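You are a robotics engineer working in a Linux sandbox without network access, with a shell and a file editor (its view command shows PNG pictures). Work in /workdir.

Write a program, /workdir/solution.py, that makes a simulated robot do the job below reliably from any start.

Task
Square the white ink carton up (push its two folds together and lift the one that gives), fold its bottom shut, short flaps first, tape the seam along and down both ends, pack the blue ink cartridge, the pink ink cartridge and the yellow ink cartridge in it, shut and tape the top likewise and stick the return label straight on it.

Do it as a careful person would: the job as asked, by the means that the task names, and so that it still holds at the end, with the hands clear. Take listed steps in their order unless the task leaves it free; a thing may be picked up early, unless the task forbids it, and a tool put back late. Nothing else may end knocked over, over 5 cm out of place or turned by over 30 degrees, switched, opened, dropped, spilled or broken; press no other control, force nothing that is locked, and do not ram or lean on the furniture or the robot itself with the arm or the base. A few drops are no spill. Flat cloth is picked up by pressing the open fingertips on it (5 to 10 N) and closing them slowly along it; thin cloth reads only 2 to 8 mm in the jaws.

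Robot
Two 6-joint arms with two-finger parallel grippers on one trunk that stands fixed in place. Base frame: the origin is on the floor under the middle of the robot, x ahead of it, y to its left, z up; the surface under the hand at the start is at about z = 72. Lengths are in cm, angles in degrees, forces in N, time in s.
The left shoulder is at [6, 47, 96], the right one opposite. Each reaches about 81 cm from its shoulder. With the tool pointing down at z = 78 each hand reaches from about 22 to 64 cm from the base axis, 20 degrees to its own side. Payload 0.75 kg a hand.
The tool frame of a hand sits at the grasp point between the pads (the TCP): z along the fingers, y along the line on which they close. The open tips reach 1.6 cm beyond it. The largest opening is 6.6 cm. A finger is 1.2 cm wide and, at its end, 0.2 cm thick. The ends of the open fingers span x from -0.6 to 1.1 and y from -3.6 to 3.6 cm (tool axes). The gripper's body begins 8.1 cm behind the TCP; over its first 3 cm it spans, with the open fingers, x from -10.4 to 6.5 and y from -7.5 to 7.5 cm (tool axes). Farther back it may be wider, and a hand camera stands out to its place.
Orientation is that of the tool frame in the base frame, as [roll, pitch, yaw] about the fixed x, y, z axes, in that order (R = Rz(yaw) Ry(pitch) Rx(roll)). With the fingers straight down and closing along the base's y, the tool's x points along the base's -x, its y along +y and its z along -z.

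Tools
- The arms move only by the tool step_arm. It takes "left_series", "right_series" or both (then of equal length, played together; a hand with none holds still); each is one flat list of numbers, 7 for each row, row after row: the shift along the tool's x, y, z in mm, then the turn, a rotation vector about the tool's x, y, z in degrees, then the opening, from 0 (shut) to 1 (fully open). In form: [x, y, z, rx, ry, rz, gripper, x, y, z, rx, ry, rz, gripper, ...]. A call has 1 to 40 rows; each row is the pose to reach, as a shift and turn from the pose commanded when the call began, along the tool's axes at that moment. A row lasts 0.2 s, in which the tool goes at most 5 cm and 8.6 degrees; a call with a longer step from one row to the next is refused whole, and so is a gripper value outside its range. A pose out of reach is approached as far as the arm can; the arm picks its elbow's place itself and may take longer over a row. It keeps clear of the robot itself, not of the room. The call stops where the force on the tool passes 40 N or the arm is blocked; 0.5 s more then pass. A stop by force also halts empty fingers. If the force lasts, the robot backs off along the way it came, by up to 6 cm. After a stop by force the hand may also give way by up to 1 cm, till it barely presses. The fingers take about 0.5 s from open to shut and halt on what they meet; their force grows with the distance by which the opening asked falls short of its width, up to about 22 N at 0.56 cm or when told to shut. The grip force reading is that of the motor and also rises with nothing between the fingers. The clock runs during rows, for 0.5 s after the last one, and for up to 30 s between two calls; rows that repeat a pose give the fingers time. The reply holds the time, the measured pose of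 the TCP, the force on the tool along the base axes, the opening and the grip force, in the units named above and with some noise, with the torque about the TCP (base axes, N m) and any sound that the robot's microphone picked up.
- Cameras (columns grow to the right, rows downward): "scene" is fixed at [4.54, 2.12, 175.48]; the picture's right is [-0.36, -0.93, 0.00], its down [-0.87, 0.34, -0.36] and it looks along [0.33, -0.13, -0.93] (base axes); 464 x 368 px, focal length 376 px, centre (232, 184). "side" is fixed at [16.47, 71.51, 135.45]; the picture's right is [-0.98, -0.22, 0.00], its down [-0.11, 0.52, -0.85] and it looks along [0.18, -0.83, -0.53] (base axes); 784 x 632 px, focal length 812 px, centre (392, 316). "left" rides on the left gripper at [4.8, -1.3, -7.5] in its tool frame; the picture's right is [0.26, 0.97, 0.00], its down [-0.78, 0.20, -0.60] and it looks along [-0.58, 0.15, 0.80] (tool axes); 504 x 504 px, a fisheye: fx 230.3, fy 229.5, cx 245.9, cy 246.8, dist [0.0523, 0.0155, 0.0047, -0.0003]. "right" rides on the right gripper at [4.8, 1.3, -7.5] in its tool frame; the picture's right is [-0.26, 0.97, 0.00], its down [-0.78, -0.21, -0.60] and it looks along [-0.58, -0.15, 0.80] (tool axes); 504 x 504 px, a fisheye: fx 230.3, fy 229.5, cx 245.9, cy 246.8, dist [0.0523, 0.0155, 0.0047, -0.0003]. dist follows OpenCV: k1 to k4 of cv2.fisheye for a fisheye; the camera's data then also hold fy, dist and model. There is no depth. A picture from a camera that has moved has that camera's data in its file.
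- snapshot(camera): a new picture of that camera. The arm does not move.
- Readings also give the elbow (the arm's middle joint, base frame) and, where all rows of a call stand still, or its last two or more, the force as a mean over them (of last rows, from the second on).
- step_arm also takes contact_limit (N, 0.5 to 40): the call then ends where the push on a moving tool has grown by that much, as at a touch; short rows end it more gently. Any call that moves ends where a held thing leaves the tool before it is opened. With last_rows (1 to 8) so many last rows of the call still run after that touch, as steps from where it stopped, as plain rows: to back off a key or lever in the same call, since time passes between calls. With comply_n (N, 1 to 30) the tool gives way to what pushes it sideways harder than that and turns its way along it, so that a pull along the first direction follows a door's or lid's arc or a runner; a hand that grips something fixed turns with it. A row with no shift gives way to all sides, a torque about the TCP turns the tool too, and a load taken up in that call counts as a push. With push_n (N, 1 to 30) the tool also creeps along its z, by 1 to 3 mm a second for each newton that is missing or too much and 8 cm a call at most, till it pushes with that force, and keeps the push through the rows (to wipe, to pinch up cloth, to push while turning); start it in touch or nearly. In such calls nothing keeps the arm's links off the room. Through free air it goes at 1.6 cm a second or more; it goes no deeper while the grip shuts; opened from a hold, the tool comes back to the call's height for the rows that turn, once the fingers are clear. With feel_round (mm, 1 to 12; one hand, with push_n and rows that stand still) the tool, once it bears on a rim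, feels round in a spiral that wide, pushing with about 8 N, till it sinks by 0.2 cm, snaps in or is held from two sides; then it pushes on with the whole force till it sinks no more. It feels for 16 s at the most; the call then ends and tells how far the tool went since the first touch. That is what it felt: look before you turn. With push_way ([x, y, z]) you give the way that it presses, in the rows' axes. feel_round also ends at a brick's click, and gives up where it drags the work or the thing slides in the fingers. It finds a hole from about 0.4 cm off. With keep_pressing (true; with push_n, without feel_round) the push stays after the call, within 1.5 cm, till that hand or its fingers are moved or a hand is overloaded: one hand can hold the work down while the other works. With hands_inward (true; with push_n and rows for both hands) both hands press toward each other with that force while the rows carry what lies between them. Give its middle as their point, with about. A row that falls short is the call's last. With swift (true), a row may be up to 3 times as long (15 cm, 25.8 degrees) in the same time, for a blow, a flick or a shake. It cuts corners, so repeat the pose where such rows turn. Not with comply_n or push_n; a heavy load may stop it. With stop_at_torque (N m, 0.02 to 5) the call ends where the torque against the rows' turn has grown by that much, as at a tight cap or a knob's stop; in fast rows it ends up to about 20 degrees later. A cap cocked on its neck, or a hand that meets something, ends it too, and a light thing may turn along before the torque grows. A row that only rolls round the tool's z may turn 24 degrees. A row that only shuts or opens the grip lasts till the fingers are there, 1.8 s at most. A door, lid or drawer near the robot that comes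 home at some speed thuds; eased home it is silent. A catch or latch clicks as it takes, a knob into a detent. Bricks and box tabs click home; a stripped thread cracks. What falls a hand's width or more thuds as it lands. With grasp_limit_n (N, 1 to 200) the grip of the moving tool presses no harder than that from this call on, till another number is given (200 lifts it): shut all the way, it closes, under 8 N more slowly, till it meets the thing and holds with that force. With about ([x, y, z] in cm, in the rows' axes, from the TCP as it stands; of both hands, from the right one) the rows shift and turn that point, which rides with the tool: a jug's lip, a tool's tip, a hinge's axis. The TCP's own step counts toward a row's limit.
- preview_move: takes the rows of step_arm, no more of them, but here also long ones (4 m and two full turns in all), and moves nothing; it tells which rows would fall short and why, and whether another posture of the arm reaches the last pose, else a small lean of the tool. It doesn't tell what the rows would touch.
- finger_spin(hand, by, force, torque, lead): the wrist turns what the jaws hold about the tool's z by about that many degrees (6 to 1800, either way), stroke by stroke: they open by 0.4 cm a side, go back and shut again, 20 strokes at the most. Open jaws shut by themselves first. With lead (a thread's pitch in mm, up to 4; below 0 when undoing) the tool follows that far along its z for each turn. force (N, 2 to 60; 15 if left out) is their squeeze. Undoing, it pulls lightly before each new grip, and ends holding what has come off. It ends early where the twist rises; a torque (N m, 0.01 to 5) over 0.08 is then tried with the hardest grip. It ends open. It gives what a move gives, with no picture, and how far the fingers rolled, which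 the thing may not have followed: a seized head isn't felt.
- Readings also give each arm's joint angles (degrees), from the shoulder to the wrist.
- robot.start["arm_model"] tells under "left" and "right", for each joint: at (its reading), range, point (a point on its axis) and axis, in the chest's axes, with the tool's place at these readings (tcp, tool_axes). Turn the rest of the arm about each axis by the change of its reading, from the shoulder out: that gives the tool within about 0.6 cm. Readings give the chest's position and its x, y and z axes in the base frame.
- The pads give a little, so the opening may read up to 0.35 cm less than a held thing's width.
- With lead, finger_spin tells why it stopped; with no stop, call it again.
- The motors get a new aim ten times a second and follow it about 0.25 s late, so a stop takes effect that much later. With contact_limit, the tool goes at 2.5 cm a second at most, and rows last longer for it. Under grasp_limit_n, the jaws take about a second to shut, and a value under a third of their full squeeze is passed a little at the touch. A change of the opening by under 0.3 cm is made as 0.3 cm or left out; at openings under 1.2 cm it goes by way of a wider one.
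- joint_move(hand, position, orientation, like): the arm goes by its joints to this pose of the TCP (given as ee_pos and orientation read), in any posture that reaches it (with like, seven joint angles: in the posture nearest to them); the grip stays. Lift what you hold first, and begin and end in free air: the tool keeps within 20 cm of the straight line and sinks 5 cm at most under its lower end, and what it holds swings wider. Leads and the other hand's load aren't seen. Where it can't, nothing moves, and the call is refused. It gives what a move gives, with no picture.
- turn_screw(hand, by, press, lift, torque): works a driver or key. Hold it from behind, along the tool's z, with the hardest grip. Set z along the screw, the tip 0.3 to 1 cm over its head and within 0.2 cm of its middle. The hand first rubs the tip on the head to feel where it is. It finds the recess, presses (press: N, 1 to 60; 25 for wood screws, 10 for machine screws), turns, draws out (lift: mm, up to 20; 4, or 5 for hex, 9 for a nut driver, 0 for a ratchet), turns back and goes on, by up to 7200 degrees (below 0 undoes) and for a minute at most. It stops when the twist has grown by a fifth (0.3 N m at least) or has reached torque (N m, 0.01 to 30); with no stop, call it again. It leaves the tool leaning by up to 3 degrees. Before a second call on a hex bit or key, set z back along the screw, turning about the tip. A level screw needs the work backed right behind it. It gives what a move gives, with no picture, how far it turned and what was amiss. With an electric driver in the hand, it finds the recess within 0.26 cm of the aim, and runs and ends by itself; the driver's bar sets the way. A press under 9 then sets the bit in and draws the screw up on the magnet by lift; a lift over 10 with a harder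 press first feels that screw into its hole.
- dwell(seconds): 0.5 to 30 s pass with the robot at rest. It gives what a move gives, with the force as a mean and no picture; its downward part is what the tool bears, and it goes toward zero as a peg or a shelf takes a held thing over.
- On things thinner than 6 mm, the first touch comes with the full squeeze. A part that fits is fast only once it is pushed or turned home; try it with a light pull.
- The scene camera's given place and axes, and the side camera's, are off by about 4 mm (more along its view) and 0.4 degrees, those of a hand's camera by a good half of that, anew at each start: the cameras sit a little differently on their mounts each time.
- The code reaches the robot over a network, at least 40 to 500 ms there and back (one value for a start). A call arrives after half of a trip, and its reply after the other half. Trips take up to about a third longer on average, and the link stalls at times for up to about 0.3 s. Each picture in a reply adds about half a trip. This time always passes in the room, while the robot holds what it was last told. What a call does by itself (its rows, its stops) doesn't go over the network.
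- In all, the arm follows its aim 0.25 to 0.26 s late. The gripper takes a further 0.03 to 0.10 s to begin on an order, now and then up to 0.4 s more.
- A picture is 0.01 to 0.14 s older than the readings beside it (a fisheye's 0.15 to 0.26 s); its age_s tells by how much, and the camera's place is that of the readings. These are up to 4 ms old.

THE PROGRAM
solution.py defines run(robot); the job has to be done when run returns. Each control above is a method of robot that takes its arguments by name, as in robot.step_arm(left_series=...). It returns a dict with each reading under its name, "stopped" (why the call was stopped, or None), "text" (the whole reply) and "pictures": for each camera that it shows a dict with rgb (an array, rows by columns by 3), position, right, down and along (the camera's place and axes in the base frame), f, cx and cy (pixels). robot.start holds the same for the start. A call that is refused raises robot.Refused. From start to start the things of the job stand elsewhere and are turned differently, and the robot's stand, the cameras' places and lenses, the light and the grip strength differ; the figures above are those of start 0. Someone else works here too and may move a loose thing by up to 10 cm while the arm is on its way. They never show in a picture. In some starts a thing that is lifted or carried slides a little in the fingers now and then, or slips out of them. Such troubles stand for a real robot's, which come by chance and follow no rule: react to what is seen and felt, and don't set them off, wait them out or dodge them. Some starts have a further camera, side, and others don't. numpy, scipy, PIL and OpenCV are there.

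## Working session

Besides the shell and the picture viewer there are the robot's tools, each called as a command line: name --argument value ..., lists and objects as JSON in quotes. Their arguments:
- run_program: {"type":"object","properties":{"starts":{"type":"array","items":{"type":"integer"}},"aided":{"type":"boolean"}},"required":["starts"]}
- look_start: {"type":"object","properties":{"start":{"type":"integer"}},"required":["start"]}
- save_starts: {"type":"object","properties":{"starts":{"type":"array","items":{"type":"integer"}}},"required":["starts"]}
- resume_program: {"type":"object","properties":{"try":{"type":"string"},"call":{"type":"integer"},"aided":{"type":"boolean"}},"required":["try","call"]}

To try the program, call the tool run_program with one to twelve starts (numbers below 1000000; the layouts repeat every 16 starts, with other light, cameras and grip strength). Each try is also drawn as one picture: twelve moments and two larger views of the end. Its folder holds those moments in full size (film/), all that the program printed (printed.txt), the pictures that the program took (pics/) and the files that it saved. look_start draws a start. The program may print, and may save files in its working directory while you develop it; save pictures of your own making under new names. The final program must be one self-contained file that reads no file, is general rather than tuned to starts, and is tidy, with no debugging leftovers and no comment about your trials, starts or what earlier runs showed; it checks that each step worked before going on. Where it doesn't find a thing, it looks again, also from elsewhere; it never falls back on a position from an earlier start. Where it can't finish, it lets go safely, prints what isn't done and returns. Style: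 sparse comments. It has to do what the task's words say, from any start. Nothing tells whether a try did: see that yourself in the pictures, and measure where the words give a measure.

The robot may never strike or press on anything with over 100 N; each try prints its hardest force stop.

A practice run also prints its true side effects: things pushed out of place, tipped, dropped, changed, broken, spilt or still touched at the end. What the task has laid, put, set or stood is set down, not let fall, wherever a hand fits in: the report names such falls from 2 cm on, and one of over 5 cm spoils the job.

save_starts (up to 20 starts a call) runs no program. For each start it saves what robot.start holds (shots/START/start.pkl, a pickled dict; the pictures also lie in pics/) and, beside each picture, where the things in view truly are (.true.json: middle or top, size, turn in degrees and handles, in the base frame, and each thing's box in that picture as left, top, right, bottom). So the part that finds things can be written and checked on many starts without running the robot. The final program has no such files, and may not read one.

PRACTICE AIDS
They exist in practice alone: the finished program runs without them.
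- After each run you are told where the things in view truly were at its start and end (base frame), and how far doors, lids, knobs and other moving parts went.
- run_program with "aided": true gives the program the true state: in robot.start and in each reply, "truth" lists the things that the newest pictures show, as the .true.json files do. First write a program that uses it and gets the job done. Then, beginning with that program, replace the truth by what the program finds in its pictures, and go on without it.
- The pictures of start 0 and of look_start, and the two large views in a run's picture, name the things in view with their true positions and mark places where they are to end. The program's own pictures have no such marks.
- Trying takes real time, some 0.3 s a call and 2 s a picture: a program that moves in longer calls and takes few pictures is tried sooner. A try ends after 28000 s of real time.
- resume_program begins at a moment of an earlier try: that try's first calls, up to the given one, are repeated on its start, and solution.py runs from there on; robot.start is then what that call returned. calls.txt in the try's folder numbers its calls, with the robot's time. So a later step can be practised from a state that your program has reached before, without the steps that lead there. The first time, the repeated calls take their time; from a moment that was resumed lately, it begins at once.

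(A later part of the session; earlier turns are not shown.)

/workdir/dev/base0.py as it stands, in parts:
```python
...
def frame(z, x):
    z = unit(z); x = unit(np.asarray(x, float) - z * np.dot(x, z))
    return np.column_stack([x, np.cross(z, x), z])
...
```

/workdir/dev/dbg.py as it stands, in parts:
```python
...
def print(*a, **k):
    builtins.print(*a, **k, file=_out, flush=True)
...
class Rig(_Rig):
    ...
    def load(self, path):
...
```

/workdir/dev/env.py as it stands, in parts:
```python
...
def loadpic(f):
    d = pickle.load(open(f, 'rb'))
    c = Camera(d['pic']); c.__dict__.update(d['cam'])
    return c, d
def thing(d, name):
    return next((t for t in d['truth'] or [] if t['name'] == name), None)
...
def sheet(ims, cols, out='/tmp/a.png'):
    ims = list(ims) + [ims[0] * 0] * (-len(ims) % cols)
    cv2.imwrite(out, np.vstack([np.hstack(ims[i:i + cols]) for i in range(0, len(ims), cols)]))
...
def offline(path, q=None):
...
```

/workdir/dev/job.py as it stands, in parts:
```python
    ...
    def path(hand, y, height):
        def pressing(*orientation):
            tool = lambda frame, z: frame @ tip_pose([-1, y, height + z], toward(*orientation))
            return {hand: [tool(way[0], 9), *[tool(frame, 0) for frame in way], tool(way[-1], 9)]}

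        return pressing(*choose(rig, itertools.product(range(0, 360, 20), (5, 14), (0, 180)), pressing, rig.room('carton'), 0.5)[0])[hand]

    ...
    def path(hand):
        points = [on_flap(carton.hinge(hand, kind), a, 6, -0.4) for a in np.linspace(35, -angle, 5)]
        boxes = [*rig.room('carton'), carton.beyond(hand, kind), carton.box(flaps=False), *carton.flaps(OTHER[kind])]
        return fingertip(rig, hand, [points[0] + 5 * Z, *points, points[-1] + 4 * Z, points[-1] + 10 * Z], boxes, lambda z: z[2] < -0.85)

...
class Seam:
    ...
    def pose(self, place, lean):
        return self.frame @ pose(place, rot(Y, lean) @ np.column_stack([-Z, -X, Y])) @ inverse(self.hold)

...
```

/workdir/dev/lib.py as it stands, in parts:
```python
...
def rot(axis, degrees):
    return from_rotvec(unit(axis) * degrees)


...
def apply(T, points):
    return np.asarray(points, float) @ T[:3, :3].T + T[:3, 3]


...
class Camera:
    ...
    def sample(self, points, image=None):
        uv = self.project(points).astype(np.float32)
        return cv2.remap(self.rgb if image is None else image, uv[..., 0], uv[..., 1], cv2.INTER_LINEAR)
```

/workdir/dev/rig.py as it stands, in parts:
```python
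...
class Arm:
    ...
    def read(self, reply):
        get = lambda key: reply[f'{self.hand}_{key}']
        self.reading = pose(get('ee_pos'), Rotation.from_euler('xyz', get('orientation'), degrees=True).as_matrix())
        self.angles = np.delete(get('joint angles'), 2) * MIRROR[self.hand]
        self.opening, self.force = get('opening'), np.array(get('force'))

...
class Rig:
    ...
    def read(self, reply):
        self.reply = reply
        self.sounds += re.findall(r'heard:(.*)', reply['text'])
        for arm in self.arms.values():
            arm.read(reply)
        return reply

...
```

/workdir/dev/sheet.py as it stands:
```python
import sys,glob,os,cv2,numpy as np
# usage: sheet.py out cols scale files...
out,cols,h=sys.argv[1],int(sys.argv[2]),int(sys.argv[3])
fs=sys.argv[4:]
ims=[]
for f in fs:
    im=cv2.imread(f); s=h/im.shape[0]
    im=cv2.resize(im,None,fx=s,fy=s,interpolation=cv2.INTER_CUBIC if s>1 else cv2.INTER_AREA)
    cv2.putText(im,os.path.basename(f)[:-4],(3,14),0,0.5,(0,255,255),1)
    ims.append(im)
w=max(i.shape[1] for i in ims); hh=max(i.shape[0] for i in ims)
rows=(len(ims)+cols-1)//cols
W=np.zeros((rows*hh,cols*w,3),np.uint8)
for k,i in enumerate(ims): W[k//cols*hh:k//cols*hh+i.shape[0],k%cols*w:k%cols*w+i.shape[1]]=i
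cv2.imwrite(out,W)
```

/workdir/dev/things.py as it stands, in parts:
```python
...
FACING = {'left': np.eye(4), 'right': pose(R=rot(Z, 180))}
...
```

```bash
cd /workdir; cat > dev/walls.py <<'EOF'
import re,sys,glob
for d in sys.argv[1:]:
    line=''; 
    for l in open(d+'/out.txt'):
        if l.startswith('####'): step=l.split()[1]
        if l.startswith('ck gun'): line='%s s%s @%s:'%(d.split('_')[1][5:],step,l.split()[2]); n=0
        m=re.match(r' (\d+) (\S+) p(\S+) at (\S+) ang (\S+) .* F (\S+) ?(.*)',l)
        if m and line:
            at=m[4].split(','); p=m[3].replace('-0','0')
            line+=' %s%s,%s%s'%({'0,0':'h'}.get(p,''),at[0],at[2],''.join({'rip':'r','snap':'S'}.get(w,'?') for w in m[7].split()))
        if line and (l.startswith('Again') or 'taped' in l[:10]): print(line.replace('-1','-1'), l[7:25].strip() if l.startswith('Again') else 'OK'); line=''
EOF
python3 dev/walls.py runs/085_start{1,2,5,6,7,9,10,13} | cut -c1-420
```

```text
1 s3 @203: h-13.2,-5.6 -12.5,-6.9 -12.5,-4.5r -12.4,-2.1r h-9.7,3.3 h-10.0,2.8 h-9.7,2.9 -9.9,2.6 -7.0,2.0 -4.1,1.3Sr the tape has torn.
1 s3 @254: h-13.3,-5.7 -12.6,-7.1 -12.6,-4.6r -12.6,-2.0r h-9.5,3.6 h-9.7,2.6 -9.8,1.6 -7.3,1.3r -3.9,1.3r -3.8,1.3 -1.3,1.3r 1.5,1.3r 3.5,1.3r 7.1,1.3r 10.4,1.3r h14.3,-3.8 h13.2,-2.8 h13.2,-2.5 12.8,-3.6 12.8,-3.5 12.8,-4.5 h13.8,-2.9 h13.2,-2.6 12.8,-3.6 12.9,-3.5 12.8,-3.8r 12.9,-5.7r 13.2,-5.6 13.7,-5.6S OK
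1 s7 @519: the gun is not in
1 s7 @539: h-13.2,-5.8 -12.4,-7.1 -12.4,-4.8rSr the tape has torn.
1 s7 @572: h-13.2,-5.9 -12.4,-7.3 -12.4,-4.7 -12.4,-2.7r h-8.6,3.5 h-10.1,2.4 -9.0,2.0 -7.5,1.2Sr the tape has torn.
2 s3 @205: h-13.3,-5.8 -12.7,-7.0 -12.8,-4.8 -12.8,-2.7r h-8.1,3.3 h-9.7,2.2 -9.8,1.4 -7.1,1.0r -4.0,1.0r -3.9,1.0 -1.6,1.1r 1.8,1.1r 3.5,1.1r 6.8,1.0r 9.8,0.9r h14.7,-3.5 h13.2,-2.3 13.2,-3.5 13.2,-3.4 13.3,-4.8 h13.8,-2.9 h13.2,-2.2 13.3,-2.8r 13.5,-2.9 13.2,-5.5 h13.4,-3.4 h13.3,-2.5 13.4,-3.2 13.4,-3.2 13.3,-4.6 h13.6,-3.7 h13.5,-2.6 h13.0,-2.5 13.1,-3.0 13.1,-3.3 13.4,-4.5r 13.2,-6.0 13.3,-6.0 13.4,-5.7S OK
2 s7 @492: h-13.3,-5.9 -12.9,-7.3 -12.9,-4.7rSr the tape has torn.
2 s7 @528: h-13.2,-5.7 -12.8,-6.9 -12.7,-4.7rSr the tape has torn.
2 s7 @561: h-13.2,-5.8 -12.8,-7.1 -12.8,-5.2 -12.8,-2.6r h-8.4,3.9 h-9.8,2.6 -9.8,1.9 -7.2,1.1r -4.0,1.1r -3.8,1.2 -1.3,1.1r 1.4,1.2r 3.9,1.2r 7.2,1.2r 10.0,1.2r h14.0,-3.2 h13.0,-2.2 13.0,-3.2 12.8,-3.6 12.9,-5.4 h13.7,-2.0 h13.4,-2.0 13.0,-2.2r 13.1,-3.1 13.0,-5.8rSr the tape has torn.
5 s3 @205: h-13.1,-5.9 -12.6,-7.1 -12.7,-4.8r -12.6,-2.1r h-9.2,3.9 h-10.1,2.5 -9.9,1.8 -7.5,1.0Sr the tape has torn.
5 s3 @250: h-13.5,-5.8 -12.7,-7.1 -12.7,-5.2r -12.7,-1.6r h-8.9,2.9 h-9.7,2.1 -9.6,1.1r -7.0,1.1r -4.2,1.1r -4.1,1.1 -1.5,1.1r 1.2,1.0r 3.0,1.1r 6.6,1.1r 9.7,1.1r h15.6,-5.0 h13.6,-2.7 h13.5,-2.6 12.7,-4.1 12.6,-3.8 12.7,-4.9 h13.5,-2.7 h13.4,-2.0 12.8,-2.8r 12.8,-3.0 12.6,-4.6r 12.6,-6.3 12.8,-6.4 13.2,-6.1S OK
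5 s7 @507: h-13.3,-5.8 -12.5,-7.0 -12.5,-4.5rSr the tape has torn.
5 s7 @541: the gun is not in
5 s7 @561: h-13.4,-5.9 -12.6,-7.3 -12.6,-4.8 -12.5,-2.6r h-9.0,3.6 h-9.7,2.6 -9.7,2.0 -7.2,1.2Sr the tape has torn.
6 s3 @215: h-13.2,-5.7 -12.8,-6.9 -12.8,-4.7r -12.8,-2.4r h-9.2,3.6 h-9.9,2.5 -9.8,1.4 -7.1,1.1r -4.0,1.1r -3.9,1.1 -1.4,1.1r 1.8,1.2r 3.5,1.1r 7.2,1.1r 10.3,1.0r h14.0,-3.2 h13.3,-2.7 h13.3,-2.0 13.3,-3.4r 13.3,-3.6 13.2,-4.7 h13.6,-2.8 h13.5,-2.0 13.3,-2.4r 13.2,-2.5 13.2,-4.9r 13.2,-6.8 13.2,-6.9 13.8,-6.5S OK
6 s7 @486: h-13.3,-5.9 -12.6,-7.1 -12.6,-4.7 -12.5,-2.5r h-9.4,3.5 h-9.8,2.6 -9.7,1.6 -7.2,1.2r -3.9,1.2r -3.7,1.2 -1.1,1.2r 1.1,1.2r 4.4,1.1r 7.3,1.1r 10.0,1.2r h13.9,-3.3 h13.2,-2.4 13.0,-3.4 13.0,-3.4 13.0,-4.4Sr the tape has torn.
6 s7 @559: h-13.2,-5.8 -12.8,-7.0r -12.8,-4.6rSr the tape has torn.
6 s7 @592: h-13.1,-5.5 -12.9,-6.9r -12.8,-4.7rSr the tape has torn.
7 s3 @229: h-13.1,-5.3 -12.5,-6.8 -12.5,-5.1 -12.7,-3.1r h-8.0,3.9 h-9.7,2.9 h-9.8,3.0 -10.0,2.0 -7.5,1.1Sr the tape has torn.
7 s3 @276: h-13.3,-5.7r -12.5,-7.1r -12.5,-4.8r -12.5,-2.0r h-8.4,3.1 h-10.1,2.2 -10.0,1.0 -7.7,0.9r -4.4,1.0r -4.1,1.0 -1.7,1.0r 1.2,1.1rr 3.0,1.1r 7.0,1.2r 9.7,1.2r h15.9,-5.4 h13.0,-2.7 h13.2,-2.3 12.1,-3.4 13.2,-4.0r 13.7,-3.8 13.3,-5.6 13.3,-5.5 13.1,-5.4S OK
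9 s3 @208: h-13.4,-5.3 -12.5,-6.9 -12.5,-5.1 -12.5,-2.7r h-7.7,3.5 h-9.8,2.9 h-9.8,2.8 -9.9,1.9 -7.3,0.9Sr the tape has torn.
9 s3 @255: h-13.7,-4.5r h-13.2,-5.6r -12.9,-7.2r -12.0,-5.3r -10.8,-2.0r h-9.5,3.6 h-9.8,2.7 -9.9,2.0 -7.7,1.8 -3.8,1.8 h-8.9,2.0 h-10.0,1.9 -11.0,0.8 -6.9,-2.2 -5.2,-5.6S the tape has torn.
10 s3 @205: h-13.3,-5.9 -12.8,-7.1 -12.8,-4.7r -12.8,-2.3r h-9.2,3.6r h-10.1,2.5r -9.9,1.5r -7.3,1.1r -4.2,1.1r -3.9,1.2 -1.9,1.2r 2.0,1.2rr 3.7,1.2r 7.3,1.2r 10.0,1.2r h14.1,-3.4 h13.4,-2.4 13.3,-3.3r 13.3,-3.7 13.3,-4.9 h13.7,-2.1 h13.4,-2.2 13.4,-2.6 13.3,-2.8 13.2,-4.9r 13.3,-6.7 13.5,-6.9 14.1,-6.6 14.8,-6.3 OK
10 s7 @478: h-13.2,-5.6 -12.6,-6.6 -12.6,-4.5rSr the tape has torn.
10 s7 @511: h-13.1,-5.9 -12.6,-7.0 -12.6,-4.6 -12.5,-2.5r h-9.3,3.4 h-10.0,2.5 -9.7,1.6 -7.4,1.2r -4.1,1.2r -3.9,1.2 -1.2,1.3r 1.0,1.3rr 4.3,1.3r 7.1,1.3r 10.1,1.3r h13.7,-3.3 h13.2,-2.2 13.0,-3.0 13.0,-3.1 13.0,-4.2 h13.6,-3.5 h13.1,-2.8 h13.2,-2.7 13.0,-3.3r 13.1,-3.3 13.1,-4.3r 13.1,-6.0Sr OK
13 s3 @205: h-13.3,-6.0 -12.4,-7.3 -12.4,-4.9r -12.4,-2.0r h-9.0,3.0 h-9.7,2.4 -9.9,1.2 -7.2,0.9r -3.9,1.0r -3.8,0.9 -1.3,1.0r 1.2,1.0rr 4.0,1.0r 6.8,1.0r 10.0,1.0r h14.2,-3.3 h13.1,-2.6 13.0,-3.4 12.9,-3.2 12.9,-4.1r 13.0,-6.0 13.1,-5.7 13.3,-5.6 13.6,-5.2S OK
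13 s7 @467: h-13.3,-5.9 -12.2,-7.0 -12.1,-4.6rSr the tape has torn.
13 s7 @500: h-13.2,-5.7 -12.2,-7.0 -12.1,-4.9r -12.2,-2.6r h-9.1,3.5r h-9.9,2.3r -9.9,1.0r -6.9,1.0r -3.9,1.0r -3.6,1.0 -1.3,1.0r 1.4,1.0r 4.2,1.0rr 7.0,1.1r 10.0,1.1r h14.1,-3.4 h13.1,-2.5 12.8,-3.2 12.8,-3.3 12.8,-4.0 h13.5,-3.5 h13.4,-2.6 12.8,-3.5r 12.8,-3.4 12.9,-4.1r 12.8,-5.9Sr OK
```

```bash
cd /workdir; ls runs/085_start{2,6,10,13}/*peek*png | tr '\n' ' '; cat dev/crop.py | head -20; python3 dev/sheet.py /tmp/a.png 4 380 runs/085_start2/*peek*png runs/085_start6/*peek*png runs/085_start10/*peek*png runs/085_start13/*peek*png
```

```text
runs/085_start10/286peek_left.png runs/085_start10/289peek_right.png runs/085_start10/589peek_left.png runs/085_start10/592peek_right.png runs/085_start13/276peek_left.png runs/085_start13/279peek_right.png runs/085_start13/575peek_left.png runs/085_start13/578peek_right.png runs/085_start2/307peek_left.png runs/085_start2/310peek_right.png runs/085_start6/296peek_left.png runs/085_start6/299peek_right.png import sys,os,cv2,numpy as np
# crop.py out cols x0 y0 x1 y1 scale files
out,cols=sys.argv[1],int(sys.argv[2]); x0,y0,x1,y1=map(int,sys.argv[3:7]); s=float(sys.argv[7]); ims=[]
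for f in sys.argv[8:]:
    im=cv2.resize(cv2.imread(f)[y0:y1,x0:x1],None,fx=s,fy=s,interpolation=cv2.INTER_CUBIC)
    cv2.putText(im,os.path.basename(f)[:-4],(3,14),0,0.5,(0,255,255),1); ims.append(im)
ims+=[ims[0]*0]*(-len(ims)%cols)
cv2.imwrite(out,np.vstack([np.hstack(ims[i:i+cols]) for i in range(0,len(ims),cols)]))
```

View /tmp/a.png

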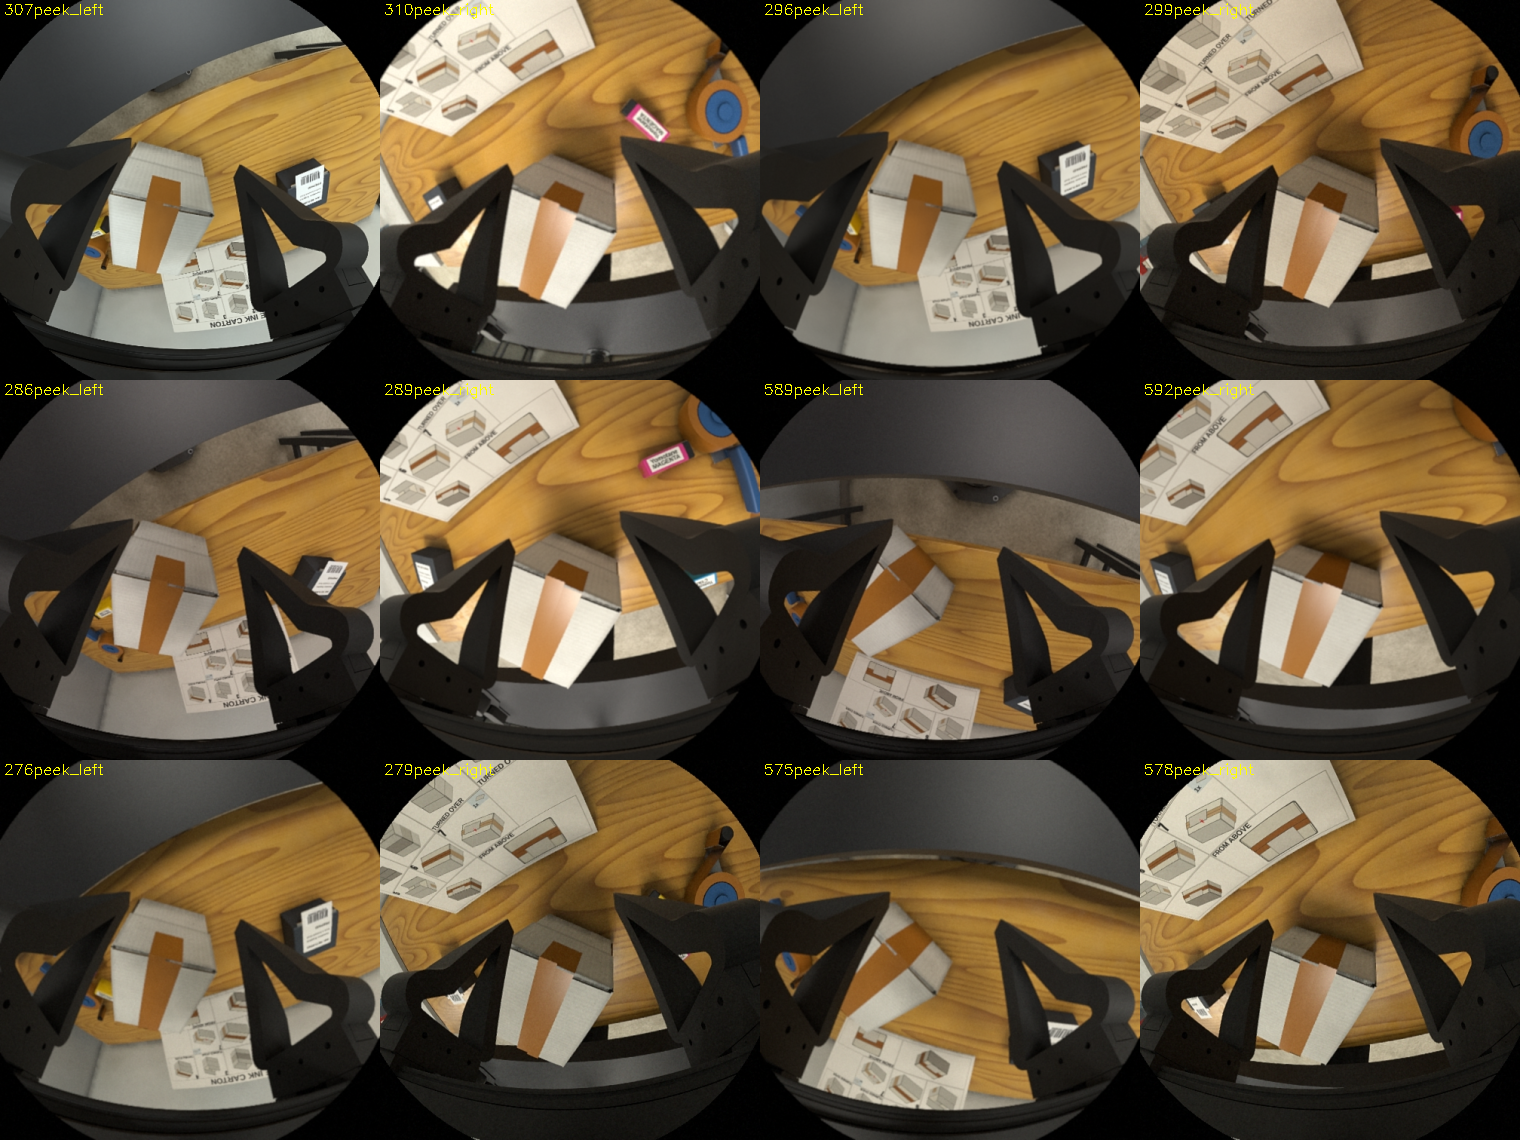

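```bash
cd /workdir; cat > dev/legs.py <<'EOF'
exec(open('/workdir/dev/env.py').read())
ims=[]
for d in sys.argv[1:]:
    for f in sorted(glob.glob(d+'/*peek*pkl')):
        cam,D=loadpic(f)
        n=int(os.path.basename(f)[:3])
        ck=max((int(re.findall(r'ck_(\d+)',c)[0]),c) for c in glob.glob(d+'/ck_*pkl') if int(re.findall(r'ck_(\d+)',c)[0])<=n+8)[1]
        c=offline(ck.replace('runs/','')).things['carton']
        F=c.frame@FACING[cam.name]
        ys,zs=np.meshgrid(np.arange(-9,9,0.1),np.arange(2,-11,-0.1))
        P=apply(F,np.dstack([ys*0+11.33,ys,zs+0.52]))
        im=np.uint8(cam.sample(P,cam.rgb))[...,::-1].copy()
        for z in range(0,11): cv2.line(im,(0,20+10*z),(25 if z%5 else 50,20+10*z),(0,0,255),1)
        cv2.putText(im,d.split('start')[1]+' '+os.path.basename(f)[:3]+cam.name[0],(70,125),0,0.45,(255,0,0),1)
        ims.append(im)
sheet(ims,8)
EOF
python3 dev/legs.py runs/085_start{0,1,2,3,4,5,6,7,10,12,13}; python3 - <<'EOF'
exec(open('/workdir/dev/env.py').read())
cam,D=loadpic('runs/085_start13/578peek_right.pkl')
rig=offline('085_start13/ck_580.pkl'); L=rig.things['leaflet']
F=L.frame@pose(R=rot(Y,30))
ys,zs=np.meshgrid(np.arange(22,-22,-0.055),np.arange(18,-1,-0.055))
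im=np.uint8(cam.sample(apply(F,np.dstack([ys*0,ys,zs])),cam.rgb))[...,::-1]
a=cv2.imread('/tmp/a.png'); im=np.hstack([im,np.zeros((im.shape[0],a.shape[1]-im.shape[1],3),np.uint8)])
cv2.imwrite('/tmp/a.png',np.vstack([a,im]))
EOF
```

```text
(no output)
```

View /tmp/a.png

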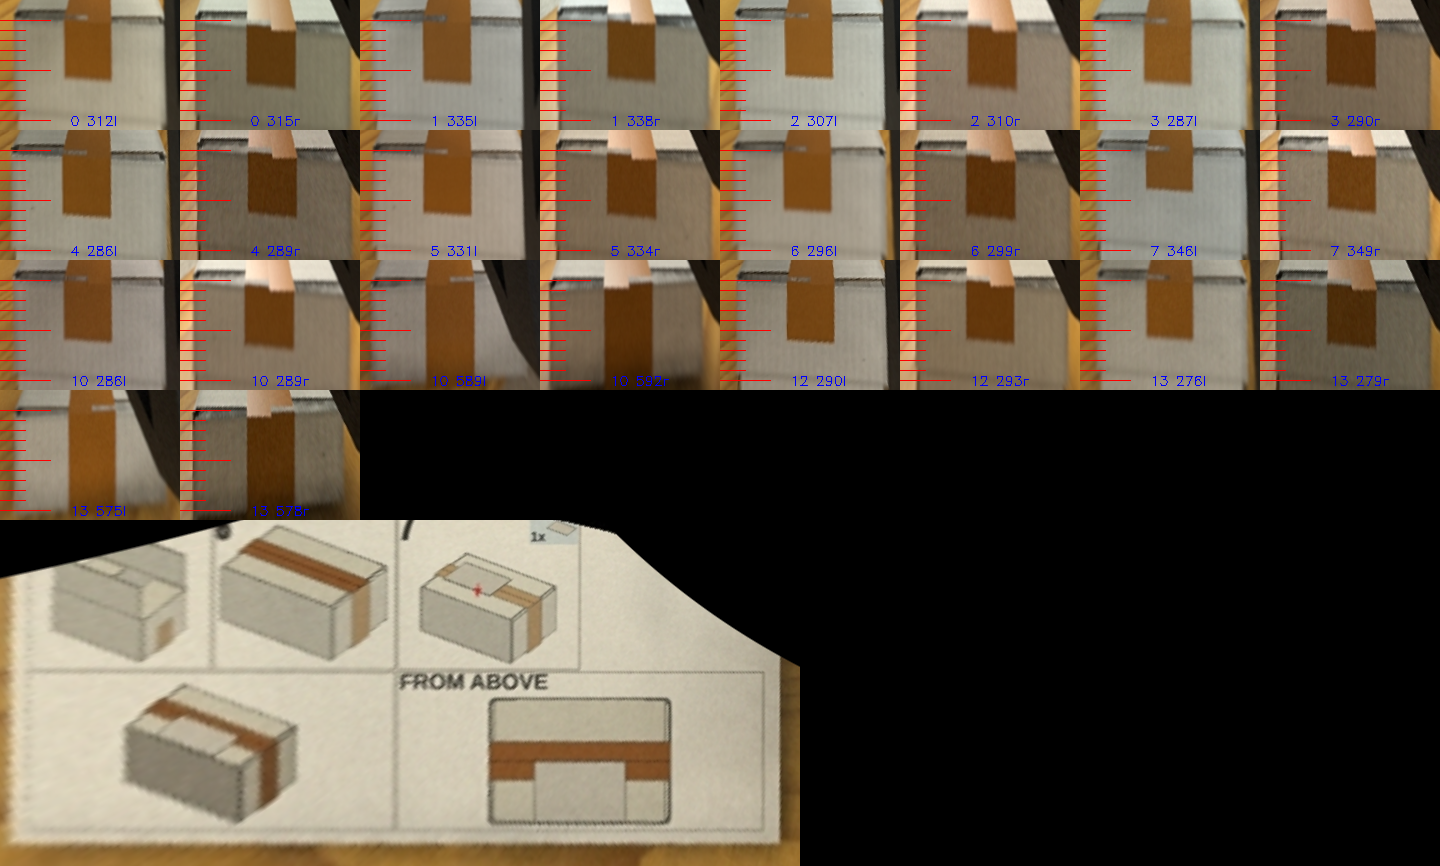

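```bash
cd /workdir; f(){ sed -E 's/ (bb|bt|fb|ft|lb|lt|rb|rt|LW)=-?[0-9]+//g; s/,nan//g' | cut -c1-${W:-170}; }; echo == 0; awk '/#### 5/,0' runs/085_start0/out.txt | grep -E 'blue|gripped|pack|!!' | head -9 | f; echo == 12; awk '/#### 5/,/#### 6/' runs/085_start12/out.txt | grep -E 'blue|gripped|pack|!!' | head -8 | f; echo == 1;  awk '/#### 5/,/#### 6/' runs/085_start1/out.txt | grep -E 'pink|gripped|pack|!!|put' | head -12 | f; echo == 7; awk '/#### 7/,0' runs/085_start7/out.txt | grep -E 'gun|!!' | head -12 | f
```

```text
== 0
#### 5 pack the cartridges
  choose pack [-90   5   0   1   0] 1.2
confirm q0.89 blue c 24.2,-34.0,4.2 err -0.1,-0.0,1.2 | off -0.1,0.3,1.3 right
385gripped l 29.6,52.2,108.2 lag 0.2,-0.1,-0.2 F -0,1,-1 | r 24.0,-33.3,75.3 lag 0.2,0.1,-0.1 F -1,-2,1 |  C=[43.5, -3.2, 77.2]/-52/90
Again: the blue cartridge is not in the hand.
  choose pack [-90   5   8   1   0] 1.7
confirm q0.88 blue c 21.2,-42.9,3.5 err -0.4,0.1,1.5 | off -0.4,0.2,2.5 right
  !! 395 ["right hand out of reach, approached as far as the arm can: row 4 (row 4: the arm would meet the robot's body; short by 0.6 cm and 0.0 degrees)"]
396gripped l 29.7,52.2,108.2 lag 0.2,-0.1,-0.2 F -1,-0,0 | r 21.6,-42.3,80.1 lag -0.1,0.2,-0.6 F 1,0,-1 |  C=[43.5, -3.2, 77.2]/-52/90
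== 12
#### 5 pack the cartridges
  choose pack [ 90   5   0  -1 180] 1.2
confirm q0.90 blue c 24.8,-34.2,181.6 err 0.5,-0.2,-1.4 | off 0.2,0.2,-0.6 right
368gripped l 29.7,51.9,108.0 lag 0.2,0.1,0.1 F 0,1,0 | r 24.8,-33.3,75.2 lag -0.3,-0.1,-0.0 F -2,-2,3 |  C=[43.5, -2.8, 77.2]/-53/90
  !! 370 ['stopped in row 5 (right hand): the held thing left the tool; the commanded pose is now the measured one']
Again: the blue cartridge is not in the hand.
  choose pack [ 90   5   0  -1 180] 1.2
confirm q0.91 blue c 24.9,-34.2,181.5 err 0.6,-0.1,-1.5 | off 0.3,0.2,-0.8 right
== 1
#### 5 pack the cartridges
  choose pack [ 90   5   0   0 180] 1.0
408gripped l 29.7,52.0,108.2 lag 0.1,0.1,-0.1 F 0,1,1 | r 35.5,-34.3,75.2 lag 0.1,0.1,-0.0 F -1,-0,0 |  C=[44.4, -2.5, 77.6]/-52/91
413put l 29.7,52.0,108.2 lag 0.1,0.1,-0.2 F 0,1,0 | r 42.7,-12.3,76.2 lag -0.1,0.0,-0.2 F -0,-0,0 |  C=[44.6, -2.4, 77.4]/-52/89
  choose pack [ 90   5   0   0 180] 0.4
confirm q0.92 pink c 41.7,-33.7,10.7 err 0.4,0.2,1.7 | off -0.3,0.2,0.3 right
423gripped l 29.7,52.0,108.2 lag 0.1,0.1,-0.2 F 0,-1,-0 | r 42.0,-33.9,75.1 lag 0.1,0.0,0.1 F -0,0,-0 |  C=[44.4, -2.5, 77.6]/-52/91
Again: the pink cartridge is not in the hand.
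  choose pack [-90   5   0   0   0] 0.4
confirm q0.94 pink c 34.6,-29.5,11.3 err 0.7,0.3,-0.7 | off -0.0,0.3,-1.0 right
434gripped l 29.7,52.1,108.2 lag 0.2,0.0,-0.1 F 0,-1,-0 | r 34.6,-29.8,75.2 lag 0.0,-0.0,0.0 F -1,0,0 |  C=[44.5, -2.4, 77.6]/-52/91
439put l 29.7,52.1,108.2 lag 0.2,0.0,-0.1 F 0,0,-0 | r 40.1,-9.0,75.7 lag -0.0,-0.1,-0.2 F -3,-3,-0 |  C=[44.6, -2.4, 77.5]/-52/91
== 7
  choose gun_path [0 0] 1.0
  !! confirm gun not seen 0.40
Again: the gun has moved.
  choose gun_path [0 0] 1.0
  !! confirm gun not seen 0.50
Again: the gun has moved.
  choose gun_path [0 0] 1.0
  !! confirm gun not seen 0.43
Again: the gun has moved.
```

```bash
cd /workdir; f(){ sed -E 's/ (bb|fb|lb|rb|LW)=-?[0-9]+//g; s/,nan//g; s/l 29\.[0-9],5[12]\.[0-9],10[78]\.[0-9] lag [^|]*\|//' | cut -c1-${W:-190}; }; echo == 3; awk '/#### 5/,0' runs/085_start3/out.txt | grep -vE '^ck|splayed|steered|choose (steer|fingertip)|confirm.*carton' | sed -n 7,40p | f; echo == 4; awk '/#### 5/,/#### 7/' runs/085_start4/out.txt | grep -E 'put|!!|Again|yellow|creased|folded|shut' | f;  grep -h 'gun' runs/085_start7/out.txt | grep -E 'survey|confirm|find' | head -5
```

```text
== 3
  choose pack [ 90   5   0  -1 180] 1.2
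confirm q0.91 blue c 26.4,-27.0,12.5 err -0.2,-0.7,-1.5 | off -0.3,0.0,-0.2 right
360gripped l 30.1,52.3,108.2 lag -0.2,-0.2,-0.1 F 1,-0,0 | r 26.9,-28.2,75.2 lag 0.1,0.2,0.0 F -2,-1,1 |  C=[43.8, -4.1, 77.2]/-54/90 bt=-34 rt=-50
365put l 30.1,52.2,108.2 lag -0.2,-0.2,-0.1 F 1,0,1 | r 40.4,-15.0,76.2 lag 0.1,0.0,-0.2 F 2,3,0 |  C=[43.8, -4.1, 77.2]/-54/90 bt=-34 ft=-40 rt=-50
find q0.92 carton 37.8,-9.5,125.3,93.3,-49,-42,-49,-32 err 0.2,-0.9,-0.7,3.3,1,2 | off 0.0,0.0,0.0 
  choose pack [-90   0   8   1   0] 3.5 | r strain 0.2 10@1 0.5 12@3 0.4 13@1 0.5 14@1 -0.1
confirm q0.89 pink c 33.5,-24.6,187.2 err 0.0,-0.0,-2.8 | off -0.2,0.3,1.3 right
375gripped l 30.0,52.3,108.2 lag -0.2,-0.2,-0.2 F 1,-1,-0 | r 33.6,-25.9,75.4 lag 0.1,-0.1,-0.2 F -1,-2,2 |  C=[42.2, 0.2, 83.4]/-46/116 bt=-40 rt=-49
  !! 380 ['stopped in row 10 (right hand): the force on the tool passed its limit at 45 N (the readings are from after the stop); the commanded pose is now the measured one']
380put l 30.0,52.3,108.2 lag 0.0,0.0,0.0 F -0,1,-1 | r 38.3,-11.4,77.9 lag -0.0,-0.0,-0.0 F 1,2,3 |  C=[44.7, 0.8, 77.2]/-51/90 bt=-34 ft=-40 rt=-49
find q0.89 carton 39.0,-4.7,128.7,92.8,-47,-42,-52,-32 err 0.2,-0.7,-0.3,2.8 | off 1.2,4.7,3.4 
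  choose pack [-90   5   0  -1   0] 3.6 | r strain 0.6 11@3 0.2 12@0 -0.0 13@1 0.6
confirm q0.93 yellow 43.0,-24.0,108.3 err -0.2,-0.3,-0.7 | off -0.1,0.1,-0.1 right
392gripped  r 44.6,-23.7,75.6 lag -0.6,-0.0,-0.4 F 3,-1,4 |  C=[44.4, 2.4, 78.5]/-42/95 bt=-41 ft=-40 rt=-48
397put  r 39.4,-1.8,78.0 lag -0.8,-0.8,-2.4 F 2,3,14 |  C=[44.9, 2.0, 77.2]/-44/90 bt=-34 ft=-40 lt=-48
find q0.81 carton 39.9,-4.1,135.6,92.2,-47,-40,-43,-33 err 0.3,-0.6,-0.4,2.2 | off 0.9,0.6,6.9 
#### 6 fold its top shut
find q0.77 carton 39.9,-4.1,135.6,92.2,-47,-40,-43,-33 err 0.3,-0.6,-0.4,2.2 | off 0.0,0.0,0.0 
408half l 29.7,1.3,87.6 lag 0.3,-0.2,-0.1 F -3,3,-2 | r 45.6,-14.2,87.2 lag -0.4,0.4,0.3 F 7,2,1 |  C=[45.0, 1.9, 77.2]/-43/90 bt=-34 ft=-40 lt=6 rt=9
409folded l 33.4,-2.2,81.5 lag -0.1,0.2,-0.4 F -1,2,2 | r 42.2,-10.8,81.6 lag -0.1,0.0,-0.5 F 3,-1,3 |  C=[45.0, 1.9, 77.2]/-43/90 bt=-34 lt=98 rt=99
  choose crease [90 16  0] 0.3
414astride l 33.2,2.1,79.0 lag -0.0,0.3,0.2 F -1,2,0 | r 42.2,-10.8,81.6 lag -0.1,0.0,-0.5 F 1,0,3 |  C=[45.0, 1.9, 77.2]/-44/90 bt=-34 lt=122 rt=99
415creased l 32.5,2.9,78.9 lag -0.2,0.4,0.4 F 5,-8,0 | r 42.0,-10.6,81.6 lag 0.1,-0.2,-0.5 F -0,2,2 |  C=[44.8, 2.1, 77.2]/-43/90 bt=-34 lt=144 rt=99
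422half l 45.5,1.6,88.1 lag -0.5,-0.6,0.1 F 1,3,-1 | r 42.0,-10.6,81.6 lag 0.1,-0.2,-0.5 F -1,-0,2 |  C=[44.6, 2.1, 77.4]/-43/91 bt=-34 lt=88 rt=99
423folded l 41.8,-2.2,82.4 lag -0.4,-0.5,0.1 F -2,4,-1 | r 42.2,-10.8,81.6 lag -0.1,0.1,-0.5 F -0,-2,2 |  C=[37.6, -1.6, 77.3]/-13/90 bt=-34 ft=-4 lt=86 rt=99
426pressed l 41.0,-1.9,80.8 lag 0.3,-0.7,1.7 F 1,-0,2 | r 42.2,-10.8,81.6 lag -0.1,0.1,-0.5 F 0,-0,2 |  C=[37.6, -1.6, 77.2]/-13/90 bt=-34 ft=-6 lt=86 rt=99
430half l 40.8,-1.8,80.4 lag 0.6,-0.8,2.1 F -1,2,1 | r 35.0,-9.0,88.1 lag 0.2,0.1,-0.0 F -2,-1,-0 |  C=[37.6, -1.6, 77.3]/-13/90 bt=-34 ft=-6 lt=86 rt=59
  !! 431 ['stopped in row 9 (right hand): the force on the tool passed its limit at 40 N (the readings are from after the stop); the commanded pose is now the measured one']
431folded l 42.2,-0.4,79.9 lag 0.0,-0.0,0.0 F 0,1,-0 | r 39.5,-6.6,85.3 lag 0.1,0.0,0.0 F 2,3,-3 |  C=[37.7, -0.4, 77.3]/-6/90 bt=-33 ft=-6 lt=86 rt=59
435shut l 42.7,-1.3,92.3 lag 0.2,0.2,0.6 F -2,2,-1 | r 36.4,-7.3,93.2 lag 0.5,0.1,-0.4 F -2,-0,-3 |  C=[38.4, -1.8, 77.3]/-12/90 bt=-26 ft=-6 lt=86 rt=59
find q0.85 carton 36.9,-12.5,167.2,96.1,88,-28,88,105 err 0.1,-3.2,-0.8,6.1,131 | off -3.0,-8.4,31.6 
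  !! 445 ["left hand out of reach, approached as far as the arm can: row 8 (row 8: the arm would meet the robot's body; short by 0.3 cm and 1.0 degrees)"]
  !! 448 ['stopped in row 5 (right hand): the force on the tool passed its limit at 42 N (the readings are from after the stop); the commanded pose is now the measured one']
  !! 449 ['stopped in row 3 (right hand): the force on the tool passed its limit at 52 N (the readings are from after the stop); the commanded pose is now the measured one']
== 4
  !! not found blue cartridge scene False 0.23258395
  !! not found blue cartridge scene True 0.3286223
  !! not found blue cartridge left False 0.0
  !! not found blue cartridge left True 0.0
Again: the blue cartridge has moved.
  !! not found blue cartridge scene False 0.24516882
  !! not found blue cartridge scene True 0.34031102
  !! not found blue cartridge left False 0.0
  !! not found blue cartridge left True 0.0
379put l 38.0,35.3,108.5 lag 0.2,-0.0,-0.3 F 0,0,-0 | r 41.2,-13.7,76.0 lag -0.1,-0.1,-0.0 F -1,0,-1 |  C=[32.1, -13.4, 77.2]/127/90 bt=-41 ft=-37 lt=-49
394put  r 39.5,-9.8,75.6 lag -0.1,-0.2,-0.0 F 0,0,-1 |  C=[32.1, -13.4, 77.2]/127/90 bt=-41 ft=-37 lt=-49
confirm q0.97 yellow 44.6,-30.4,88.5 err 0.3,0.1,0.5 | off -0.8,-0.0,-0.4 right
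409put  r 37.7,-6.1,77.6 lag -0.7,-0.8,-2.0 F -0,-0,13 |  C=[31.1, -9.9, 77.2]/122/90 bt=-41 ft=-37 lt=-49
#### 6 fold its top shut
434folded l 34.0,-4.0,81.6 lag -0.0,0.1,-0.5 F -2,3,3 | r 41.9,-13.6,81.3 lag -0.2,-0.1,-0.2 F -0,-2,2 |  C=[34.2, -11.9, 77.2]/127/90 ft=-37 lt=102 rt=98
  !! 440 ['stopped in row 6 (left hand): the held thing left the tool; the commanded pose is now the measured one']
441creased l 33.7,1.5,78.7 lag 0.1,0.0,0.6 F 6,-9,1 | r 41.7,-13.4,81.4 lag 0.0,-0.0,0.0 F 3,1,2 |  C=[34.5, -12.1, 77.2]/127/90 ft=-37 lt=100 rt=163
ck creased 446 t 1165 real 2193
450folded l 42.5,-5.9,83.7 lag -0.6,0.4,-1.2 F -0,2,4 | r 41.7,-13.4,81.4 lag 0.1,-0.1,-0.0 F 0,1,1 |  C=[34.1, -12.7, 77.2]/130/90 bt=82 ft=-37 lt=99 rt=99
  !! 459 ['stopped in row 10 (right hand): the force on the tool passed its limit at 40 N (the readings are from after the stop); the commanded pose is now the measured one']
459folded l 43.4,-5.1,83.7 lag -0.0,-0.0,0.0 F -4,5,5 | r 38.2,-7.5,85.1 lag -0.0,-0.0,-0.0 F -3,-3,7 |  C=[34.5, -11.3, 77.2]/125/90 bt=82 ft=65 lt=89 rt=99
463shut l 43.4,-4.3,91.9 lag 0.3,0.1,0.9 F 0,-2,-0 | r 36.9,-9.5,91.8 lag 0.1,0.1,1.0 F 1,0,-3 |  C=[34.5, -11.4, 77.2]/125/90 bt=49 ft=36 lt=88 rt=99
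survey q0.66 gun 60.8,-59.8,345.4 err -0.7,-0.3,0.4 | off 0.8,-19.8,345.4 
confirm q0.82 gun 60.9,-60.0,345.0 err -0.6,-0.5,0.0 | off 0.1,-0.2,-0.3 right
confirm q0.68 gun 60.2,-62.9,336.7 err -0.7,-0.7,-0.3 | off 0.1,-0.3,-0.3 right
  !! confirm gun not seen 0.40
  !! confirm gun not seen 0.50
```

```bash
cd /workdir; ls runs/085_start3/*scene.png | xargs -n1 basename | tr '\n' ' ' | sed 's/_scene.png//g' | cut -c1-900; echo; ls runs/085_start4/[p34]*scene.png | xargs -n1 basename | tr '\n' ' ' | sed 's/_scene.png//g' | grep -o 'p3[6-9][0-9]\|p4[01][0-9]\|3[6-9][0-9][a-z]*\|40[0-9][a-z]*' | tr '\n' ' '; python3 - <<'EOF'
exec(open('/workdir/dev/env.py').read())
last=None
for f in sorted(glob.glob('runs/085_start3/*scene.pkl'),key=lambda f:int(re.findall(r'(\d+)',os.path.basename(f))[0])):
    D=pickle.load(open(f,'rb'))
    s={n[:4]:np.round(thing(D,n+' ink cartridge')['centre'][:2]).tolist() for n in ('blue','pink','yellow') if thing(D,n+' ink cartridge')}
    if last is None or any(last.get(k)!=v for k,v in s.items()): print(os.path.basename(f)[:14],s)
    last={**(last or {}),**s}
EOF
```

```text
035pinned 040touch 042a24 045a95 055astride 059pinched 062hang 065down 077astride 109pinched 115folded 122creased 129backed 136folded 144creased 149sprung 158pinched 162folded 165pressed 171folded 175shut 192held 213leg 262leg 272taped 300clamped 302up 306over 309down 345splayed 353splayed 360gripped 365put 375gripped 380put 392gripped 397put 409folded 415creased 423folded 426pressed 431folded 435shut p002 p028 p030 p032 p052 p054 p070 p074 p093 p095 p097 p105 p107 p154 p156 p179 p181 p183 p188 p190 p286 p294 p296 p316 p318 p322 p329 p333 p340 p342 p348 p350 p356 p371 p388 p403 p405 p407 p441 p446 p454 p459 p467 p471 

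374gripped 379put 389gripped 394put 404gripped 409put p366 p368 p385 p400 p415 p417 p002_scene.pkl {'blue': [29.0, -34.0], 'pink': [36.0, -34.0], 'yell': [45.0, -33.0]}
p286_scene.pkl {'blue': [29.0, -34.0], 'pink': [36.0, -33.0], 'yell': [45.0, -33.0]}
300clamped_sce {'blue': [27.0, -28.0], 'pink': [34.0, -26.0], 'yell': [43.0, -24.0]}
306over_scene. {'blue': [27.0, -28.0], 'pink': [34.0, -25.0], 'yell': [43.0, -24.0]}
309down_scene. {'blue': [27.0, -26.0], 'pink': [34.0, -25.0], 'yell': [43.0, -24.0]}
365put_scene.p {'blue': [42.0, -14.0], 'pink': [34.0, -25.0], 'yell': [43.0, -24.0]}
375gripped_sce {'blue': [40.0, -11.0], 'pink': [34.0, -25.0], 'yell': [43.0, -24.0]}
380put_scene.p {'blue': [41.0, -11.0], 'pink': [41.0, -9.0], 'yell': [43.0, -24.0]}
p388_scene.pkl {'blue': [41.0, -11.0], 'pink': [38.0, -6.0], 'yell': [43.0, -24.0]}
392gripped_sce {'blue': [42.0, -10.0], 'pink': [39.0, -5.0], 'yell': [43.0, -24.0]}
397put_scene.p {'blue': [43.0, -10.0], 'pink': [39.0, -6.0], 'yell': [38.0, -3.0]}
p403_scene.pkl {'blue': [43.0, -10.0], 'pink': [39.0, -6.0], 'yell': [35.0, -0.0]}
409folded_scen {'blue': [43.0, -10.0], 'pink': [39.0, -6.0], 'yell': [35.0, -1.0]}
415creased_sce {'blue': [43.0, -10.0], 'pink': [39.0, -6.0], 'yell': [35.0, -0.0]}
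423folded_scen {'blue': [42.0, -13.0], 'pink': [37.0, -12.0], 'yell': [30.0, -9.0]}
431folded_scen {'blue': [44.0, -12.0], 'pink': [38.0, -10.0], 'yell': [32.0, -8.0]}
435shut_scene. {'blue': [43.0, -13.0], 'pink': [38.0, -12.0], 'yell': [31.0, -9.0]}
p454_scene.pkl {'blue': [44.0, -15.0], 'pink': [39.0, -12.0], 'yell': [33.0, -10.0]}
p467_scene.pkl {'blue': [45.0, -12.0], 'pink': [40.0, -8.0], 'yell': [35.0, -4.0]}
```

```bash
cd /workdir/runs; python3 ../dev/crop.py /tmp/a.png 4 130 130 400 330 1.4 085_start3/{p296,300clamped,375gripped,380put}_scene.png 085_start4/{p400,409put,p415}_scene.png 085_start0/396gripped_scene.png; sed -n '/#### 4/,/300clamped/p' 085_start3/out.txt | cut -c1-200 | head
```

```text
#### 4 turn it over
find q0.94 carton 39.8,-9.3,140.3,87.6,90,90,90,90 err 0.2,-0.6,-0.7,-2.4,nan,nan,nan,nan | off -0.0,0.0,-0.0 
  choose flip [55 40 -4 -1 90] 1.4
confirm q0.94 carton 39.8,-9.3,140.0,88.7,90,90,90,90 err 0.0,-0.4,-1.0,1.2,-1,-0,-4,-0 | off 0.0,-0.0,-0.3 scene
  !! 299 ['stopped in row 4 (right hand): the held thing left the tool; the commanded pose is now the measured one']
300clamped l 38.9,7.3,84.2 lag 0.8,0.3,0.4 F -6,12,-0 | r 41.0,-15.8,84.9 lag -0.7,0.3,-0.2 F 5,-10,-1 |  C=[34.0, -8.9, 84.7]/-48/90 bb=90 fb=90 ft=-1 lb=91 LW=87 rb=94
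```

View /tmp/a.png

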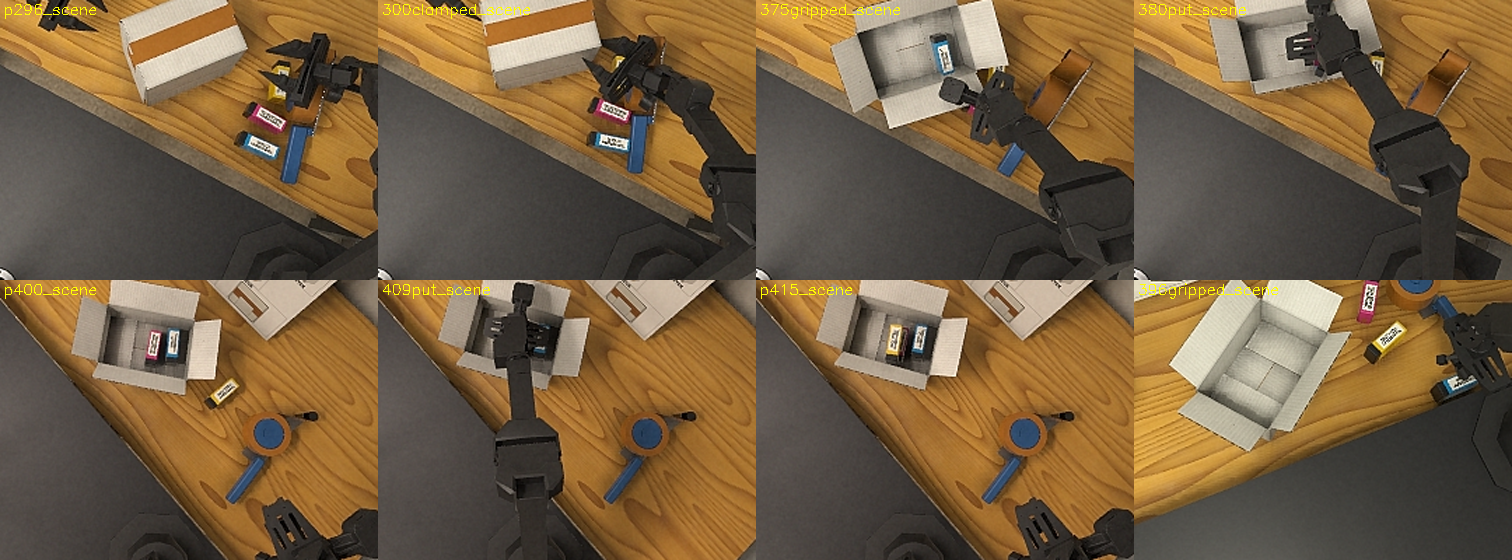

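```bash
cd /workdir; f(){ sed -E 's/ (bb|fb|lb|rb|LW)=-?[0-9]+//g; s/,nan//g; s/l 29\.[0-9],5[12]\.[0-9],10[78]\.[0-9] lag [^|]*\|//' | cut -c1-${W:-170}; }; sed -n '/272taped/,/#### 4/p' runs/085_start3/out.txt | f; sed -n '/394put/,/409put/p' runs/085_start4/out.txt | f; python3 - <<'EOF'
exec(open('/workdir/dev/env.py').read())
for f in ('272taped_scene','p286_scene','287peek_left','290peek_right','p294_scene'):
    D=pickle.load(open('runs/085_start3/'+f+'.pkl','rb')); t=thing(D,'blue tape gun'); print(f,t and (t['centre'],t['yaw'],t['tilt']))
EOF
grep -n -B2 -A1 'gun is not' runs/085_start{1,5}/out.txt | cut -d/ -f3- | f;  sed -n '/^#\(51[6-9]\|52[0-3]\)$/,/^$/p' runs/085_start1/replies.txt | grep -E '^#|right_opening|stopped|heard' | tr '\n' ' ' | cut -c1-700
```

```text
272taped l 40.4,-3.2,98.7 lag -0.1,-0.2,0.2 F -3,4,-2 | r 21.3,6.9,112.4 lag 0.1,0.5,-0.3 F -0,2,-4 |  C=[34.7, -14.7, 84.6]/-39/90 bt=7
  !! 275 ["right hand out of reach, approached as far as the arm can: row 18 (row 18: the arm can't take that pose from this posture; short by 2.2 cm and 3.0 degrees)"]
  !! 278 ['heard: thud', 'stopped in row 15 (right hand): the held thing left the tool; the commanded pose is now the measured one']
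ck round 283 t 723 real 1464
find q0.94 carton 39.8,-9.3,140.4,87.5,90,90,90,90 err 0.2,-0.6,-0.6,-2.5 | off -0.2,0.9,-0.9 
  bare 0.0
  choose peek [ 12 330   0 150] 0.3
  choose peek [  9  60  20 210] 0.4
ck after 3 292 t 763 real 1514
#### 4 turn it over
394put  r 39.5,-9.8,75.6 lag -0.1,-0.2,-0.0 F 0,0,-1 |  C=[32.1, -13.4, 77.2]/127/90 bt=-41 ft=-37 lt=-49
ck round 398 t 1031 real 1962
find q0.92 carton 38.2,-8.4,128.0,91.8,-48,-42,-50,-36 err -0.1,0.4,1.0,1.8,-1,1 | off 0.0,0.0,0.0 
  choose pack [-90   5   0   0   0] 2.3
confirm q0.97 yellow 44.6,-30.4,88.5 err 0.3,0.1,0.5 | off -0.8,-0.0,-0.4 right
404gripped  r 45.4,-30.4,75.1 lag -0.1,0.1,0.1 F -3,-1,-0 |  C=[31.1, -9.9, 77.2]/122/90 bt=-41 ft=-37 lt=-49
409put  r 37.7,-6.1,77.6 lag -0.7,-0.8,-2.0 F -0,-0,13 |  C=[31.1, -9.9, 77.2]/122/90 bt=-41 ft=-37 lt=-49
272taped_scene ([23.0, 3.0, 110.0], -39.0, 90)
p286_scene ([39.7, -39.5, 76.9], 17.0, 90)
287peek_left ([39.7, -39.5, 76.9], 17.0, 90)
290peek_right ([39.7, -39.5, 76.9], 17.0, 90)
p294_scene ([39.7, -39.5, 76.9], 17.0, 90)
out.txt-267-  !! 516 ['stopped in row 8 (right hand): the held thing left the tool; the commanded pose is now the measured one']
out.txt-268-ck gun 519 t 1448 real 2694
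out.txt:269:Again: the gun is not in the hand.
out.txt-270-ck round 522 t 1455 real 2707
--
out.txt-272-  !! 538 ['stopped in row 10 (right hand): the held thing left the tool; the commanded pose is now the measured one']
out.txt-273-ck gun 541 t 1400 real 2762
out.txt:274:Again: the gun is not in the hand.
out.txt-275-ck round 544 t 1405 real 2772
#516 right_opening: 0.0 stopped in row 8 (right hand): the held thing left the tool; the commanded pose is now the measured one #517 right_opening: 0.0 #518 right_opening: 0.0 #519 right_opening: 0.0 #520 right_opening: 5.29 #521 right_opening: 5.29 #522 right_opening: 5.29 #523 right_opening: 5.29 
```

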